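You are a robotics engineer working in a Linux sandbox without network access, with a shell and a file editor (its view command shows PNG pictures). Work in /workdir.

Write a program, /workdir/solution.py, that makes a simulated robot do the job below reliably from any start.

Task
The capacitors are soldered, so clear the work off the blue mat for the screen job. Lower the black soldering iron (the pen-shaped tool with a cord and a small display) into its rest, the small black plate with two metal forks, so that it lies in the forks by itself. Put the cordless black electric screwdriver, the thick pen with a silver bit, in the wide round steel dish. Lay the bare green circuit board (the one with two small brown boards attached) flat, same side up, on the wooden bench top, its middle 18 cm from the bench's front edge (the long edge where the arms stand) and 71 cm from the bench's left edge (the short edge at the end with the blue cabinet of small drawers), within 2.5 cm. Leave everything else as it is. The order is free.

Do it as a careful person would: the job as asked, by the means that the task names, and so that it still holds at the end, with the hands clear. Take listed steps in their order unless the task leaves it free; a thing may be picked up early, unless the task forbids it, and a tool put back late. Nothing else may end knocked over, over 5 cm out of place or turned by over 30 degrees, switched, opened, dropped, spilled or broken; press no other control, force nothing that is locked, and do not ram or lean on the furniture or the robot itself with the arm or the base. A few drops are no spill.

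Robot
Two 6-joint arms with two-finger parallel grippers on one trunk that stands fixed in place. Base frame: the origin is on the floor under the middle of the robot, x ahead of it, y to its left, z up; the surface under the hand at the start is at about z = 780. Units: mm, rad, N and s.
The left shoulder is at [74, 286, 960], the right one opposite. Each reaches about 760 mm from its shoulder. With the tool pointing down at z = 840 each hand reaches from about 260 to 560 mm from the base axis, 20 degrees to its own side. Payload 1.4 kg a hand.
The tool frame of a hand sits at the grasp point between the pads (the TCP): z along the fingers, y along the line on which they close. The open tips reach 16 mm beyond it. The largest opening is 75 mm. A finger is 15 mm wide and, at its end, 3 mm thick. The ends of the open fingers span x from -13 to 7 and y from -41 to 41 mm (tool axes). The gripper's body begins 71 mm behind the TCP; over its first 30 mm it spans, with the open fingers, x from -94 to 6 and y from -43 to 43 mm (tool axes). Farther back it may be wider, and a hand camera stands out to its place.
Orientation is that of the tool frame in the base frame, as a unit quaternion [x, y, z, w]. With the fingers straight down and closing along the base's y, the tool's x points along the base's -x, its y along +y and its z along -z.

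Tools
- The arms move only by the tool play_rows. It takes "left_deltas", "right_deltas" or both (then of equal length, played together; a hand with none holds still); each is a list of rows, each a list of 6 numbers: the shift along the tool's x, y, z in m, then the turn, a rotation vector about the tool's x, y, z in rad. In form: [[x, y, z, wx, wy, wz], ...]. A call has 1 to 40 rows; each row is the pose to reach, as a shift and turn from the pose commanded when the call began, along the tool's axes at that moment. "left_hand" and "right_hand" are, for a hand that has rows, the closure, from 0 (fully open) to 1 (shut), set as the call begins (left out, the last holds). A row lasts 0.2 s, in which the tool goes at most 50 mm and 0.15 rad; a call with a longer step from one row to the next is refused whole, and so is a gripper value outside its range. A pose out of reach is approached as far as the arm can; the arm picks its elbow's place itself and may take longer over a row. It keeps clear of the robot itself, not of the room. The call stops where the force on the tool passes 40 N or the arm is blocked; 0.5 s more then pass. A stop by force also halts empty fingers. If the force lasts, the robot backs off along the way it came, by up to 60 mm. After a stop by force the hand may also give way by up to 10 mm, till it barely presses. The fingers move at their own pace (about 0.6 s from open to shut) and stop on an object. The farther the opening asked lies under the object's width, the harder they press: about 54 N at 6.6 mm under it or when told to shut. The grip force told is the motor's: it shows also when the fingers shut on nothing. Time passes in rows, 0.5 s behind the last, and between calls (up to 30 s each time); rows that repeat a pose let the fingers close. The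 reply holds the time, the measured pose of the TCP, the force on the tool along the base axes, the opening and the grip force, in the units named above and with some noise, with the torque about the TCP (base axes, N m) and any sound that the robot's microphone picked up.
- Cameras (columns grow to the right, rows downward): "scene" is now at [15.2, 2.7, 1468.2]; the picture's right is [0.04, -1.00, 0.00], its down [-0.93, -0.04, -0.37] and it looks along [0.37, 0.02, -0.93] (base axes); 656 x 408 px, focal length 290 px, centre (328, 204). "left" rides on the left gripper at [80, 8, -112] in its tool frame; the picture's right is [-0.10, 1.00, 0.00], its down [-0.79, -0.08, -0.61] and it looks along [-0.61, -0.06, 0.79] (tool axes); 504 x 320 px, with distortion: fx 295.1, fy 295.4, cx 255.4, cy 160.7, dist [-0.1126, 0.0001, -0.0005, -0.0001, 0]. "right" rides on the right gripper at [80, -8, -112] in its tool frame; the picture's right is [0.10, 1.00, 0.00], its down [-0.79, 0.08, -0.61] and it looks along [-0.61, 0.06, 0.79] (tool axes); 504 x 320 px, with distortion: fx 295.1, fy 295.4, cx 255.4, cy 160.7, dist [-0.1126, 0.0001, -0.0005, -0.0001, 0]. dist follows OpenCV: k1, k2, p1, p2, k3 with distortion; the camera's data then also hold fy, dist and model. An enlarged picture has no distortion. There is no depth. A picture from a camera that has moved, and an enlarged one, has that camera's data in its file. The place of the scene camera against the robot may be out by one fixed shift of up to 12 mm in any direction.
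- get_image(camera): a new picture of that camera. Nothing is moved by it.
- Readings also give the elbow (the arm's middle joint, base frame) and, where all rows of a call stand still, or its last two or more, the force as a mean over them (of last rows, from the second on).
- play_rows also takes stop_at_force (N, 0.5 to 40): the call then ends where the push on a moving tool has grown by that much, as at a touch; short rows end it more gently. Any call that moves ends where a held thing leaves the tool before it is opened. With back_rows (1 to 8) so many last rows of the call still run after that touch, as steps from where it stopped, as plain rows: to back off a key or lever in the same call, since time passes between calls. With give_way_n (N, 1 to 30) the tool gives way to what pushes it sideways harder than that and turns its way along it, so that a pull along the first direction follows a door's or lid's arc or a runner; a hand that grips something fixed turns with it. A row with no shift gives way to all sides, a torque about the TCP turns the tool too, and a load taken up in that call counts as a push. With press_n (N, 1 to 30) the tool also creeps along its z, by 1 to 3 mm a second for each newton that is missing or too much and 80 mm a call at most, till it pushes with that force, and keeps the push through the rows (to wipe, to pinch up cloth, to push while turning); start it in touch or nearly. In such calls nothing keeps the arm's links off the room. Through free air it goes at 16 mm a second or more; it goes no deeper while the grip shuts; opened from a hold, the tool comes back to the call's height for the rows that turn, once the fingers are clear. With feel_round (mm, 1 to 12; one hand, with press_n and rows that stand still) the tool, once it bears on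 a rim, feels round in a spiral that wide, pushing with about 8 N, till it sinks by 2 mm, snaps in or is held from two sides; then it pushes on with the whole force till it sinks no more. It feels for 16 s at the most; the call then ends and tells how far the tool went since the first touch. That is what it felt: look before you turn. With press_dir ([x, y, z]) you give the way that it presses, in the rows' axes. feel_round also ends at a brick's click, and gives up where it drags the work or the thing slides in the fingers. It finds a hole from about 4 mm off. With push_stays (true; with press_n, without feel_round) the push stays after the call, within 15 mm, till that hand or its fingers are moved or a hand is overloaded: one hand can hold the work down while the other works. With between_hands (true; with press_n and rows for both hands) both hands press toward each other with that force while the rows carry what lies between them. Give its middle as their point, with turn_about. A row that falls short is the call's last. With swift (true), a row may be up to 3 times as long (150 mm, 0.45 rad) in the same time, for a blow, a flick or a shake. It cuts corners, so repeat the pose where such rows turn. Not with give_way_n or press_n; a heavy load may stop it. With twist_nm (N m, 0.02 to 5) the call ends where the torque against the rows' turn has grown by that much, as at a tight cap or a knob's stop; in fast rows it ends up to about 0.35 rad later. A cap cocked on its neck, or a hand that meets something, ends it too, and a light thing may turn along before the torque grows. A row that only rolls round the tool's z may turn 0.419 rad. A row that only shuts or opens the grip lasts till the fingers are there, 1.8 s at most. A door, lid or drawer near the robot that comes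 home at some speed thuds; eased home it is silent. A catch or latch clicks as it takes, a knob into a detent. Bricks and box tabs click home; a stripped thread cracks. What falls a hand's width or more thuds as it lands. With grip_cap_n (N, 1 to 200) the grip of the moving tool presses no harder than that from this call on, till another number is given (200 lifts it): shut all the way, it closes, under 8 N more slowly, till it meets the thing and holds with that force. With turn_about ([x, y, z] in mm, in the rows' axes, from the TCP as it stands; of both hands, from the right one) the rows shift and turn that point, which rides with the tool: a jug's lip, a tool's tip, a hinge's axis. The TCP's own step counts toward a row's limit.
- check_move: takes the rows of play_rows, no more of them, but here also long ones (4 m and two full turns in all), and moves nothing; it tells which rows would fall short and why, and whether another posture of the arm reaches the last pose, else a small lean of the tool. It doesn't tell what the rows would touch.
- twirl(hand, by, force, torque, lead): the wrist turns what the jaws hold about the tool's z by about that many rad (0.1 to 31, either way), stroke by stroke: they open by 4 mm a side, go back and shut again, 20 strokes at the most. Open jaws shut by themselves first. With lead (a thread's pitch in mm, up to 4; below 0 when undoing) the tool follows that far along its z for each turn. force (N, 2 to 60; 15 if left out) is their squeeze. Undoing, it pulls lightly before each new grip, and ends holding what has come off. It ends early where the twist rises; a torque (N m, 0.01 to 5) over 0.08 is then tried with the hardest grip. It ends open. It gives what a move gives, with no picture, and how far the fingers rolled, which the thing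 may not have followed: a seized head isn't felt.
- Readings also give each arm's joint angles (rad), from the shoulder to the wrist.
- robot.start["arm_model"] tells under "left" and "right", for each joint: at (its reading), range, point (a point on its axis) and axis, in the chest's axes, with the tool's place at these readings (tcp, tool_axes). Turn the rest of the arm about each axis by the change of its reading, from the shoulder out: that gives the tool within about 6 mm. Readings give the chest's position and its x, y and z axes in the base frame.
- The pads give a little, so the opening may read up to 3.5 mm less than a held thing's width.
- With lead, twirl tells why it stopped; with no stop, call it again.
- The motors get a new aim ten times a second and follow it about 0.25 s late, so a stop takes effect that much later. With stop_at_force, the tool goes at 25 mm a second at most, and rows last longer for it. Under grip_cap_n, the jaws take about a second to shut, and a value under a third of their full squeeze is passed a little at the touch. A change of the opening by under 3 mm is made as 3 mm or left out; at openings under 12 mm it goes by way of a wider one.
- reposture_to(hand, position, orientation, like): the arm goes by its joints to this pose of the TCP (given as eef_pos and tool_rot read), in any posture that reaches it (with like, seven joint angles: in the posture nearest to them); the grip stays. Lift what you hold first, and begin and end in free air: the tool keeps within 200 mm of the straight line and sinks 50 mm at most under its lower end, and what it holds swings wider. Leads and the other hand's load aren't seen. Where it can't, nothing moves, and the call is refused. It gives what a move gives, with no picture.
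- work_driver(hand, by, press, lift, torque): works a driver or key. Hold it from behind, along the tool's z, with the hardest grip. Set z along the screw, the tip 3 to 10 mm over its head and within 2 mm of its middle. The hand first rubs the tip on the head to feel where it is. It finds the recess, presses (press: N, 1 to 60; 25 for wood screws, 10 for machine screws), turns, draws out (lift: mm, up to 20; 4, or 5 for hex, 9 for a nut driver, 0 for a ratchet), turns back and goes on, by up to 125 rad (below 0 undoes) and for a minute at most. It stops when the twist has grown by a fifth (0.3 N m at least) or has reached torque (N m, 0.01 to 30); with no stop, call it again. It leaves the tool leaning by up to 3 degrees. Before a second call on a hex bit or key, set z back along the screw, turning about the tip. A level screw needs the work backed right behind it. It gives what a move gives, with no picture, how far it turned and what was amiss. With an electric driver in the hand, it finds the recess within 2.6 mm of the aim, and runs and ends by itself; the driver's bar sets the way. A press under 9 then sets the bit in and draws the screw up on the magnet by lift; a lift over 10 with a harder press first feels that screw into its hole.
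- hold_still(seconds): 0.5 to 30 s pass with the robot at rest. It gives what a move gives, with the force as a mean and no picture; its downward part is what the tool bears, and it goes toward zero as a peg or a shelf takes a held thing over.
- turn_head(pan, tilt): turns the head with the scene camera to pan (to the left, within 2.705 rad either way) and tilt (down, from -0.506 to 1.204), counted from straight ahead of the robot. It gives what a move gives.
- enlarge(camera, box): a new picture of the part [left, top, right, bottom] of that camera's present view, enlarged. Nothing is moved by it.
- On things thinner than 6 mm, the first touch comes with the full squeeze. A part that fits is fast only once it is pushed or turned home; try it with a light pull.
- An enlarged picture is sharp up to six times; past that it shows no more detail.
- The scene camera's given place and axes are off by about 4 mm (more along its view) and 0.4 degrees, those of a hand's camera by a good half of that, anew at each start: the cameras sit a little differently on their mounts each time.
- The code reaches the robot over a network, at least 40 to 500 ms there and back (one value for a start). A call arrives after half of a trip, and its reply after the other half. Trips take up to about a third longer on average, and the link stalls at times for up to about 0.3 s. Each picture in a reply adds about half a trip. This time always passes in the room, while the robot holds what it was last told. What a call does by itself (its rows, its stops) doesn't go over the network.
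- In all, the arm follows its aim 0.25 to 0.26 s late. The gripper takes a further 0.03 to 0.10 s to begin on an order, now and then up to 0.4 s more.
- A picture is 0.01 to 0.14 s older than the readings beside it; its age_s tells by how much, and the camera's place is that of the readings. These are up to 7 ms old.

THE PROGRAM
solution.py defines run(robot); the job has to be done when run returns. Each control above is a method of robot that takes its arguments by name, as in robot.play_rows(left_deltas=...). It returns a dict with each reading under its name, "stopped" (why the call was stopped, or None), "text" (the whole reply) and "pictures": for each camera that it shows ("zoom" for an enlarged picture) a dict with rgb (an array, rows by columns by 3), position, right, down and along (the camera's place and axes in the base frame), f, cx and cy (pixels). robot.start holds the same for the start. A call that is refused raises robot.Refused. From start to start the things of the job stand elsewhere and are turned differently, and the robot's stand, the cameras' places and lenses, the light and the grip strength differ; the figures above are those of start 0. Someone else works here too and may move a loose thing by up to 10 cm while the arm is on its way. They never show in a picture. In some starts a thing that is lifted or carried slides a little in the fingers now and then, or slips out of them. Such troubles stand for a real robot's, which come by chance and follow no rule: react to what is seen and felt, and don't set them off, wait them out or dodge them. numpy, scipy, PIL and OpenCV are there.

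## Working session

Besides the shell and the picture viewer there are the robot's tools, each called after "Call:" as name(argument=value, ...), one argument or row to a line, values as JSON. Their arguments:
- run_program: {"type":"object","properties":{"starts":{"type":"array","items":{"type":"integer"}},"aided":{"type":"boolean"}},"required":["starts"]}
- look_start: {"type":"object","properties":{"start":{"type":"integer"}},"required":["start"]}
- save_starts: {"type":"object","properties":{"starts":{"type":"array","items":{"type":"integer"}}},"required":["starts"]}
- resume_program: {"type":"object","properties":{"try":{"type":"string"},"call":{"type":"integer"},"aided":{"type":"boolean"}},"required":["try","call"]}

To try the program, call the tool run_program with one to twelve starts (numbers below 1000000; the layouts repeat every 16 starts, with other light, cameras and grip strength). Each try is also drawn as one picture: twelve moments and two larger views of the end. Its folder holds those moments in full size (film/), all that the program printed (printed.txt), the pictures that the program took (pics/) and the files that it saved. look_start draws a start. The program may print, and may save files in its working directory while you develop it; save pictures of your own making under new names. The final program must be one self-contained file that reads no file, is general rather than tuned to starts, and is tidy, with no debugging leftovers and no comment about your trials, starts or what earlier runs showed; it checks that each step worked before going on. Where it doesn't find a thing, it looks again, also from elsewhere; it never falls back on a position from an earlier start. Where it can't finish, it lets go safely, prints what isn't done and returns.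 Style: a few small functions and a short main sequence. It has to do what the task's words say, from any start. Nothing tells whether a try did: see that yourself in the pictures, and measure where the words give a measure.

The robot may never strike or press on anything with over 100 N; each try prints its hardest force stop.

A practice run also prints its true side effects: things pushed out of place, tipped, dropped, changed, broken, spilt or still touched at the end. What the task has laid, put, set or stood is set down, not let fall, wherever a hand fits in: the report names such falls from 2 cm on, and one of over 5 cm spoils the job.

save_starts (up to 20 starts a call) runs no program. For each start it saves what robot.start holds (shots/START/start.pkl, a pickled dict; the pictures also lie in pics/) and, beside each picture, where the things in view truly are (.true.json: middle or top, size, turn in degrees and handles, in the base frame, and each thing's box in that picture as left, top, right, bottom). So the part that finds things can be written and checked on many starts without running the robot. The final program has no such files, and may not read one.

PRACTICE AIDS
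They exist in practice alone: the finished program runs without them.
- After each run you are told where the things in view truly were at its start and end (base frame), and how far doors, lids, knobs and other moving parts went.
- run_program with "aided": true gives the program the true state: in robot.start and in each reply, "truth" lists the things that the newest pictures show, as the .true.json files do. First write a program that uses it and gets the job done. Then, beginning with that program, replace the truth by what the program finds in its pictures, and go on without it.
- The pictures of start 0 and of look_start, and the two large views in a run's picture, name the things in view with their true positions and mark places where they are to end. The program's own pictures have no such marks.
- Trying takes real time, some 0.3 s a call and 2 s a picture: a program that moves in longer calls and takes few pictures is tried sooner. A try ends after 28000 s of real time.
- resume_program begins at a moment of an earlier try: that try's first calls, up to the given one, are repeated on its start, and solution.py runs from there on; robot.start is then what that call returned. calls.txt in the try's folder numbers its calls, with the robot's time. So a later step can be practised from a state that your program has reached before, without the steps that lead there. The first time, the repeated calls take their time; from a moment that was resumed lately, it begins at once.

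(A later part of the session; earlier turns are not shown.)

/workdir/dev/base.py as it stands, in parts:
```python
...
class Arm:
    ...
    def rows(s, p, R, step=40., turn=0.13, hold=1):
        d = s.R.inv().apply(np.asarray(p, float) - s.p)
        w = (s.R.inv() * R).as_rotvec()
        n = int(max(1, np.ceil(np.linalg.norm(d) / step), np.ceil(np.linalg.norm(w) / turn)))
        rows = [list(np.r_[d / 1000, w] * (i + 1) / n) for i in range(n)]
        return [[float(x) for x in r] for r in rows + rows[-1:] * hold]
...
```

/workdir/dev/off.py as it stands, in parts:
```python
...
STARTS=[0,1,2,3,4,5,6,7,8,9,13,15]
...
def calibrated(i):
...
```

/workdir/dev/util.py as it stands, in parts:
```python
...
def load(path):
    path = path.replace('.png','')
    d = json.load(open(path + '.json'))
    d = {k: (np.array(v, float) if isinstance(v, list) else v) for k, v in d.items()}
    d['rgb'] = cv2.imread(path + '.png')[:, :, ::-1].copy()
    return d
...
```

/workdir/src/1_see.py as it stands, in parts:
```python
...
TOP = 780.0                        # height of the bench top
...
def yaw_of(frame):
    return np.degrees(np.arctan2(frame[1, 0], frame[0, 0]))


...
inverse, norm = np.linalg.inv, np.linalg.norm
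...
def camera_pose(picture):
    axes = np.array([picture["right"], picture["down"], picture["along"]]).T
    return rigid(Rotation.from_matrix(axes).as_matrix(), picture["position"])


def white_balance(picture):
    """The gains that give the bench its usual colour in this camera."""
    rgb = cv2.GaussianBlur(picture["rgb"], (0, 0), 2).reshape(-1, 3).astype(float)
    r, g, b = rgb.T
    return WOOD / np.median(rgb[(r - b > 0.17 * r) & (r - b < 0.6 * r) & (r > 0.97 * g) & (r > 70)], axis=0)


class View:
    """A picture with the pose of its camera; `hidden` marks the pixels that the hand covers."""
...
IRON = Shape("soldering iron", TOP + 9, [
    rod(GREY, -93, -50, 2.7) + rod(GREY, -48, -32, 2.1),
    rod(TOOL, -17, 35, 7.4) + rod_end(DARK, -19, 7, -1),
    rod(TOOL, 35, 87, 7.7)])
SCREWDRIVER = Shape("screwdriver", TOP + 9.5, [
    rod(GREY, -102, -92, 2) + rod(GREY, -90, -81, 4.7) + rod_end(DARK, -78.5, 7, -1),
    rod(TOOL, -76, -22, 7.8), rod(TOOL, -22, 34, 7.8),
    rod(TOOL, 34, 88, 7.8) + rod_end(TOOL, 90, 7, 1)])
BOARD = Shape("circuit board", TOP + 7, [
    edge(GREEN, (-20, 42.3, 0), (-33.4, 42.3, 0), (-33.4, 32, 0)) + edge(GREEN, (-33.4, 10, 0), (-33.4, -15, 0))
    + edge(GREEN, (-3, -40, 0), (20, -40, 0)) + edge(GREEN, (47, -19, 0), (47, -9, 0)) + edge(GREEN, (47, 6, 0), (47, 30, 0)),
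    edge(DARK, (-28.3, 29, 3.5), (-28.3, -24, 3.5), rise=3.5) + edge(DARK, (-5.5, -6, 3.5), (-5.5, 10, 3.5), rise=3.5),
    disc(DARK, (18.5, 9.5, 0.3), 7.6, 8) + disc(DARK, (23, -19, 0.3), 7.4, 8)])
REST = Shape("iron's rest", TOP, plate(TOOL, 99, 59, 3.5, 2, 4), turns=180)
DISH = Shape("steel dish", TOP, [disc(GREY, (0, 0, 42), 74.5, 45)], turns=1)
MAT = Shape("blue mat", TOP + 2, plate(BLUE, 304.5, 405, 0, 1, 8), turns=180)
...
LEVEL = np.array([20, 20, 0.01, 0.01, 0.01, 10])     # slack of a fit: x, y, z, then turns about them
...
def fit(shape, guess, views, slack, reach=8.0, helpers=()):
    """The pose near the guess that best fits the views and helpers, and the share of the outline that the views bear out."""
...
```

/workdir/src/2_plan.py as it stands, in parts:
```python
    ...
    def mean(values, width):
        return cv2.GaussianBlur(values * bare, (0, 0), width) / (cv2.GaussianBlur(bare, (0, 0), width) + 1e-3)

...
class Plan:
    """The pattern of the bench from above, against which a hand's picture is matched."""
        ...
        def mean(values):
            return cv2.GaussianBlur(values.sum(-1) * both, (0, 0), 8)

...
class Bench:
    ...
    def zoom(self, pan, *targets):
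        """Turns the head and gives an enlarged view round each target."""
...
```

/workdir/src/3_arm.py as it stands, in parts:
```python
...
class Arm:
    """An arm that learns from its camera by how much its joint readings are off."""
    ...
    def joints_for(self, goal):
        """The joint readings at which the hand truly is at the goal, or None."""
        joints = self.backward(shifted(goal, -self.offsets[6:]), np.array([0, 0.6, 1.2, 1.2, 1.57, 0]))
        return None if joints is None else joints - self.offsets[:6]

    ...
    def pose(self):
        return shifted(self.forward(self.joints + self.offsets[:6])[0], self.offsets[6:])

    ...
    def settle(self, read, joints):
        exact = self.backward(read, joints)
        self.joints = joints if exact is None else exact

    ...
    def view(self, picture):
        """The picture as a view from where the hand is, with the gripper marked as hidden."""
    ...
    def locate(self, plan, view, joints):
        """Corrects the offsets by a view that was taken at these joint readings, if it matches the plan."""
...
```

```bash
cd /workdir && cat > dev/t12.py <<'EOF'
exec(open('/workdir/dev/off.py').read())
import os
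def load_view(f):
    d=np.load(f); v=View.__new__(View); v.rgb=d['rgb'].astype(np.float32); v.hidden=np.unpackbits(d['hidden'])[:v.rgb.shape[0]*v.rgb.shape[1]].reshape(v.rgb.shape[:2]).copy()
    v.camera,v.focal,v.centre,v.bend=d['camera'],d['focal'],d['centre'],float(d['bend']); return v,d['frames'],d['names']
def dataset():
    if os.path.exists('v/ds.pkl'): return pickle.load(open('v/ds.pkl','rb'))
    class R: pass
    out=[]
    for i in STARTS:
        V,T,o=calibrated(i); plan=Plan(V[:4]); r=R(); r.start=pickle.load(open(f'shots/{i}/start.pkl','rb')); arm=Arm(r,'right'); H=[]
        for k,f in enumerate(sorted(glob.glob(f'runs/005_start{i}/pics/*_right.png'))[2:]):
            p=load(f); arm.settle(camera_pose(p)@inverse(arm.given_mount),arm.joints_for(camera_pose(p)@inverse(arm.given_mount)) if arm.joints_for(camera_pose(p)@inverse(arm.given_mount)) is not None else arm.joints)
            arm.gap=75 if k==0 else 34
            v=arm.view(p); v.camera=camera_pose(p); ok=plan.locate(v); H.append(v if ok else None)
        out.append((i,V[:4],H,T,o))
    pickle.dump(out,open('v/ds.pkl','wb')); return out
def variant(name):
    def c(rgb):
        r, g, b = np.moveaxis(rgb, -1, 0)
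        hue = (b - r) / (b + r + 10)
        dark = np.clip((170 - rgb.max(-1)) / 120, 0, 1)
        ldark = np.clip(np.log(190 / (rgb.max(-1) + 8)) / 1.2, 0, 1.5)
        grey = np.clip(np.minimum((0.85 - hue) / 0.7, (hue + 0.23) / 0.2), 0, 1)
        grey2 = np.clip(np.minimum((0.95 - hue) / 0.6, (hue + 0.33) / 0.25), 0, 1)
        green = np.clip((g - np.maximum(r, b)) / (0.4 * g + 10), -0.5, 0.5)
        D,Tl={'old':(dark,0.6*(dark+grey)),'logsum':(ldark,0.7*ldark+0.5*grey),'prod':(ldark,ldark*grey2),'mix':(ldark,(ldark+0.3)*grey2),'mix2':(ldark,ldark*(0.4+0.6*grey)+0.3*grey),'log':(ldark,ldark)}[name]
        return np.stack([D, grey, Tl, np.clip((b - r) / 170, 0, 1), green], -1)
    return c
if __name__=='__main__':
  DS=dataset(); g8=white_balance(load('runs/008_start1/pics/000_scene'))
  V8=[View(p,g8,camera_pose(p)) for p in map(load,sorted(glob.glob('runs/008_start1/pics/*zoom.png'))[-4:])]
  m,s=fit(MAT,pose([622,54,782]),V8,np.array([20,20,20,2,2,5]),20); C=pose([622,54,MAT.height])@inverse(m)
  for v in V8: v.camera=C@v.camera
  H8=[load_view(f) for f in sorted(glob.glob('runs/008_start1/view_*.npz'))]
  for name in sys.argv[1:]:
    cues=variant(name); rows={}
    for i,V,H,T,o in DS:
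        ir=pose([519+o[0],-100+o[1],797],-89,7.8); sd=pose([552+o[0],-124+o[1],790],-135); rs=pose([410+o[0],-220+o[1],TOP],-90); di=pose([*T['steel parts dish']['centre'][:2],TOP]); bo=pose([560+o[0],37+o[1],787],-55)
        for key,S,f0,vs in (('S iron',IRON,ir,V),('S sd',SCREWDRIVER,sd,V),('S rest',REST,rs,V),('S board',BOARD,bo,V),('H iron',IRON,ir,H[:1]),('H iron2',IRON,ir,H[1:2]),('H sd',SCREWDRIVER,sd,H[2:3]),('H rest',REST,rs,H[3:4]),('H dish',DISH,di,H[4:5])):
            if vs[0] is None: continue
            f,s=fit(S,f0@pose((2,2,0),1.5),vs,LEVEL); e=inverse(f0)@f
            rows.setdefault(key,[]).append([s,e[0,3],e[1,3],yaw_of(e)])
    print('==',name)
    for k,r in rows.items(): r=np.array(r); print('%-8s n%d share %.2f min %.2f  err'%(k,len(r),r[:,0].mean(),r[:,0].min()),r[:,1:].mean(0).round(1),r[:,1:].std(0).round(1))
    print('008 scene iron %.2f sd %.2f rest %.2f'%(fit(IRON,pose([410,-141,812],-89),V8,LEVEL)[1],fit(SCREWDRIVER,pose([229,-18,824],-133,-16),V8,LEVEL)[1],fit(REST,pose([412,-170,780],-89),V8,LEVEL)[1]),
          'hand',np.array([fit({'soldering iron':IRON,'screwdriver':SCREWDRIVER,'circuit board':BOARD}[n[0]],f[0],[v],LEVEL)[1] for v,f,n in H8]))
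EOF
time python3 dev/t12.py old logsum prod mix mix2 log
```

```text
== old
S iron   n12 share 0.86 min 0.79  err [ 0.8  1.  10.7] [0.5 0.6 0.3]
S sd     n12 share 0.80 min 0.72  err [-0.1  1.4  0.3] [0.4 0.6 0.1]
S rest   n12 share 0.95 min 0.92  err [ 1.7  0.3 -0. ] [0.6 0.8 0.1]
S board  n12 share 0.95 min 0.93  err [-0.3 -0.2 -0.3] [0.5 0.4 0.2]
H iron   n12 share 0.79 min 0.72  err [4.5 0.3 1.5] [0.9 0.6 0.7]
H iron2  n11 share 0.72 min 0.55  err [5.2 0.6 2.1] [0.7 0.7 1. ]
H sd     n12 share 0.74 min 0.51  err [-5.   2.1 -0. ] [1.5 0.5 0.2]
H rest   n12 share 0.85 min 0.76  err [ 3.3 -1.  -0.2] [0.5 0.8 0.1]
H dish   n11 share 0.77 min 0.55  err [-0.8 -1.2 -5. ] [ 1.   1.1 10.2]
008 scene iron 0.38 sd 0.41 rest 0.75 hand [0.83 0.76 0.68 0.72 0.81 0.79 0.9  0.74 0.8  0.82 0.89 0.56 0.44 0.26 0.67 0.7  0.72 0.89 0.6  0.36 0.49]
== logsum
S iron   n12 share 0.85 min 0.71  err [ 0.8  1.  10.5] [0.5 0.5 0.3]
S sd     n12 share 0.81 min 0.75  err [0.2 1.1 0.2] [0.3 0.6 0.1]
S rest   n12 share 0.94 min 0.91  err [ 1.7  0.1 -0.1] [0.6 0.8 0.1]
S board  n12 share 0.95 min 0.91  err [-0.3 -0.2 -0.3] [0.5 0.4 0.2]
H iron   n12 share 0.79 min 0.68  err [4.6 0.2 1.5] [0.9 0.6 0.7]
H iron2  n11 share 0.73 min 0.69  err [5.3 0.6 2.1] [0.7 0.7 0.9]
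H sd     n12 share 0.72 min 0.60  err [-3.2  2.2  0. ] [2.7 0.5 0.2]
H rest   n12 share 0.94 min 0.88  err [ 3.5 -1.  -0.3] [0.5 0.8 0.1]
H dish   n11 share 0.77 min 0.55  err [-0.8 -1.2 -5. ] [ 1.   1.1 10.2]
008 scene iron 0.47 sd 0.52 rest 0.75 hand [0.9  0.98 0.84 0.98 1.   1.   0.97 0.93 0.88 0.89 0.95 0.57 0.49 0.35 0.59 0.62 0.59 0.78 0.6  0.51 0.54]
== prod
S iron   n12 share 0.81 min 0.46  err [ 0.8  0.9 10.3] [0.5 0.3 0.6]
S sd     n12 share 0.56 min 0.54  err [-0.3  0.7  0.1] [0.6 0.5 0.2]
S rest   n12 share 0.92 min 0.85  err [ 1.7  0.2 -0. ] [0.7 0.8 0.1]
S board  n12 share 0.95 min 0.91  err [-0.3 -0.2 -0.3] [0.5 0.4 0.2]
H iron   n12 share 0.77 min 0.66  err [4.6 0.2 1.6] [0.9 0.6 0.7]
H iron2  n11 share 0.72 min 0.65  err [5.3 0.6 2.2] [0.7 0.7 1. ]
H sd     n12 share 0.78 min 0.59  err [-3.3  2.1  0.1] [2.6 0.5 0.2]
H rest   n12 share 0.93 min 0.86  err [ 3.6 -1.1 -0.3] [0.7 0.8 0.2]
H dish   n11 share 0.77 min 0.55  err [-0.8 -1.2 -5. ] [ 1.   1.1 10.2]
008 scene iron 0.51 sd 0.52 rest 0.75 hand [0.9  0.98 0.84 0.98 1.   1.   0.97 0.92 0.9  0.89 0.95 0.53 0.48 0.57 0.63 0.64 0.67 0.92 0.6  0.52 0.55]
== mix
S iron   n12 share 0.82 min 0.47  err [ 0.8  1.  10.4] [0.6 0.3 0.6]
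S sd     n12 share 0.62 min 0.59  err [-0.5  1.8  0.5] [0.7 0.6 0.2]
S rest   n12 share 0.92 min 0.90  err [ 1.7  0.3 -0. ] [0.7 0.8 0.1]
S board  n12 share 0.95 min 0.91  err [-0.3 -0.2 -0.3] [0.5 0.4 0.2]
H iron   n12 share 0.77 min 0.66  err [4.6 0.2 1.6] [0.9 0.6 0.7]
H iron2  n11 share 0.72 min 0.66  err [5.3 0.6 2.2] [0.7 0.7 1. ]
H sd     n12 share 0.82 min 0.68  err [-3.2  1.8 -0.1] [2.7 0.5 0.2]
H rest   n12 share 0.93 min 0.81  err [ 3.6 -1.1 -0.3] [0.7 0.8 0.2]
H dish   n11 share 0.77 min 0.55  err [-0.8 -1.2 -5. ] [ 1.   1.1 10.2]
008 scene iron 0.51 sd 0.52 rest 0.75 hand [0.9  0.98 0.84 0.98 1.   1.   0.97 0.9  0.85 0.89 0.94 0.53 0.48 0.57 0.75 0.74 0.72 0.93 0.6  0.52 0.55]
== mix2
S iron   n12 share 0.84 min 0.53  err [ 0.8  1.  10.4] [0.5 0.3 0.5]
S sd     n12 share 0.56 min 0.54  err [-0.2  0.7  0.2] [0.5 0.6 0.2]
S rest   n12 share 0.93 min 0.85  err [ 1.8  0.3 -0. ] [0.7 0.8 0.1]
S board  n12 share 0.95 min 0.91  err [-0.3 -0.2 -0.3] [0.5 0.4 0.2]
H iron   n12 share 0.83 min 0.76  err [4.6 0.2 1.6] [0.9 0.7 0.7]
H iron2  n11 share 0.78 min 0.67  err [5.3 0.7 2.3] [0.7 0.7 1. ]
H sd     n12 share 0.67 min 0.52  err [-2.8  2.2  0. ] [2.7 0.5 0.2]
H rest   n12 share 0.95 min 0.90  err [ 3.7 -1.  -0.2] [0.7 0.8 0.1]
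H dish   n11 share 0.77 min 0.55  err [-0.8 -1.2 -5. ] [ 1.   1.1 10.2]
008 scene iron 0.49 sd 0.52 rest 0.74 hand [0.9  0.98 0.84 0.98 1.   1.   0.97 0.94 0.93 0.95 0.96 0.57 0.49 0.59 0.57 0.61 0.62 0.86 0.6  0.52 0.55]
== log
S iron   n12 share 0.74 min 0.38  err [ 0.9  0.7 10.1] [0.5 0.3 0.6]
S sd     n12 share 0.89 min 0.86  err [0.8 1.1 0. ] [0.3 0.5 0.1]
S rest   n12 share 0.92 min 0.89  err [ 1.6  0.  -0.1] [0.6 0.8 0.1]
S board  n12 share 0.95 min 0.91  err [-0.3 -0.2 -0.3] [0.5 0.4 0.2]
H iron   n12 share 0.74 min 0.62  err [4.6 0.2 1.5] [1.  0.6 0.7]
H iron2  n11 share 0.69 min 0.60  err [5.3 0.6 2.1] [0.7 0.7 0.9]
H sd     n12 share 0.54 min 0.39  err [-3.4  3.7  1.1] [2.7 0.7 0.6]
H rest   n12 share 0.93 min 0.81  err [ 3.6 -1.2 -0.4] [0.7 0.9 0.2]
H dish   n11 share 0.77 min 0.55  err [-0.8 -1.2 -5. ] [ 1.   1.1 10.2]
008 scene iron 0.53 sd 0.52 rest 0.75 hand [0.9  0.98 0.84 0.98 1.   1.   0.97 0.87 0.9  0.83 0.94 0.57 0.46 0.57 0.51 0.51 0.41 0.67 0.58 0.49 0.53]
real	1m7.638s
user	1m26.532s
sys	0m1.393s
```

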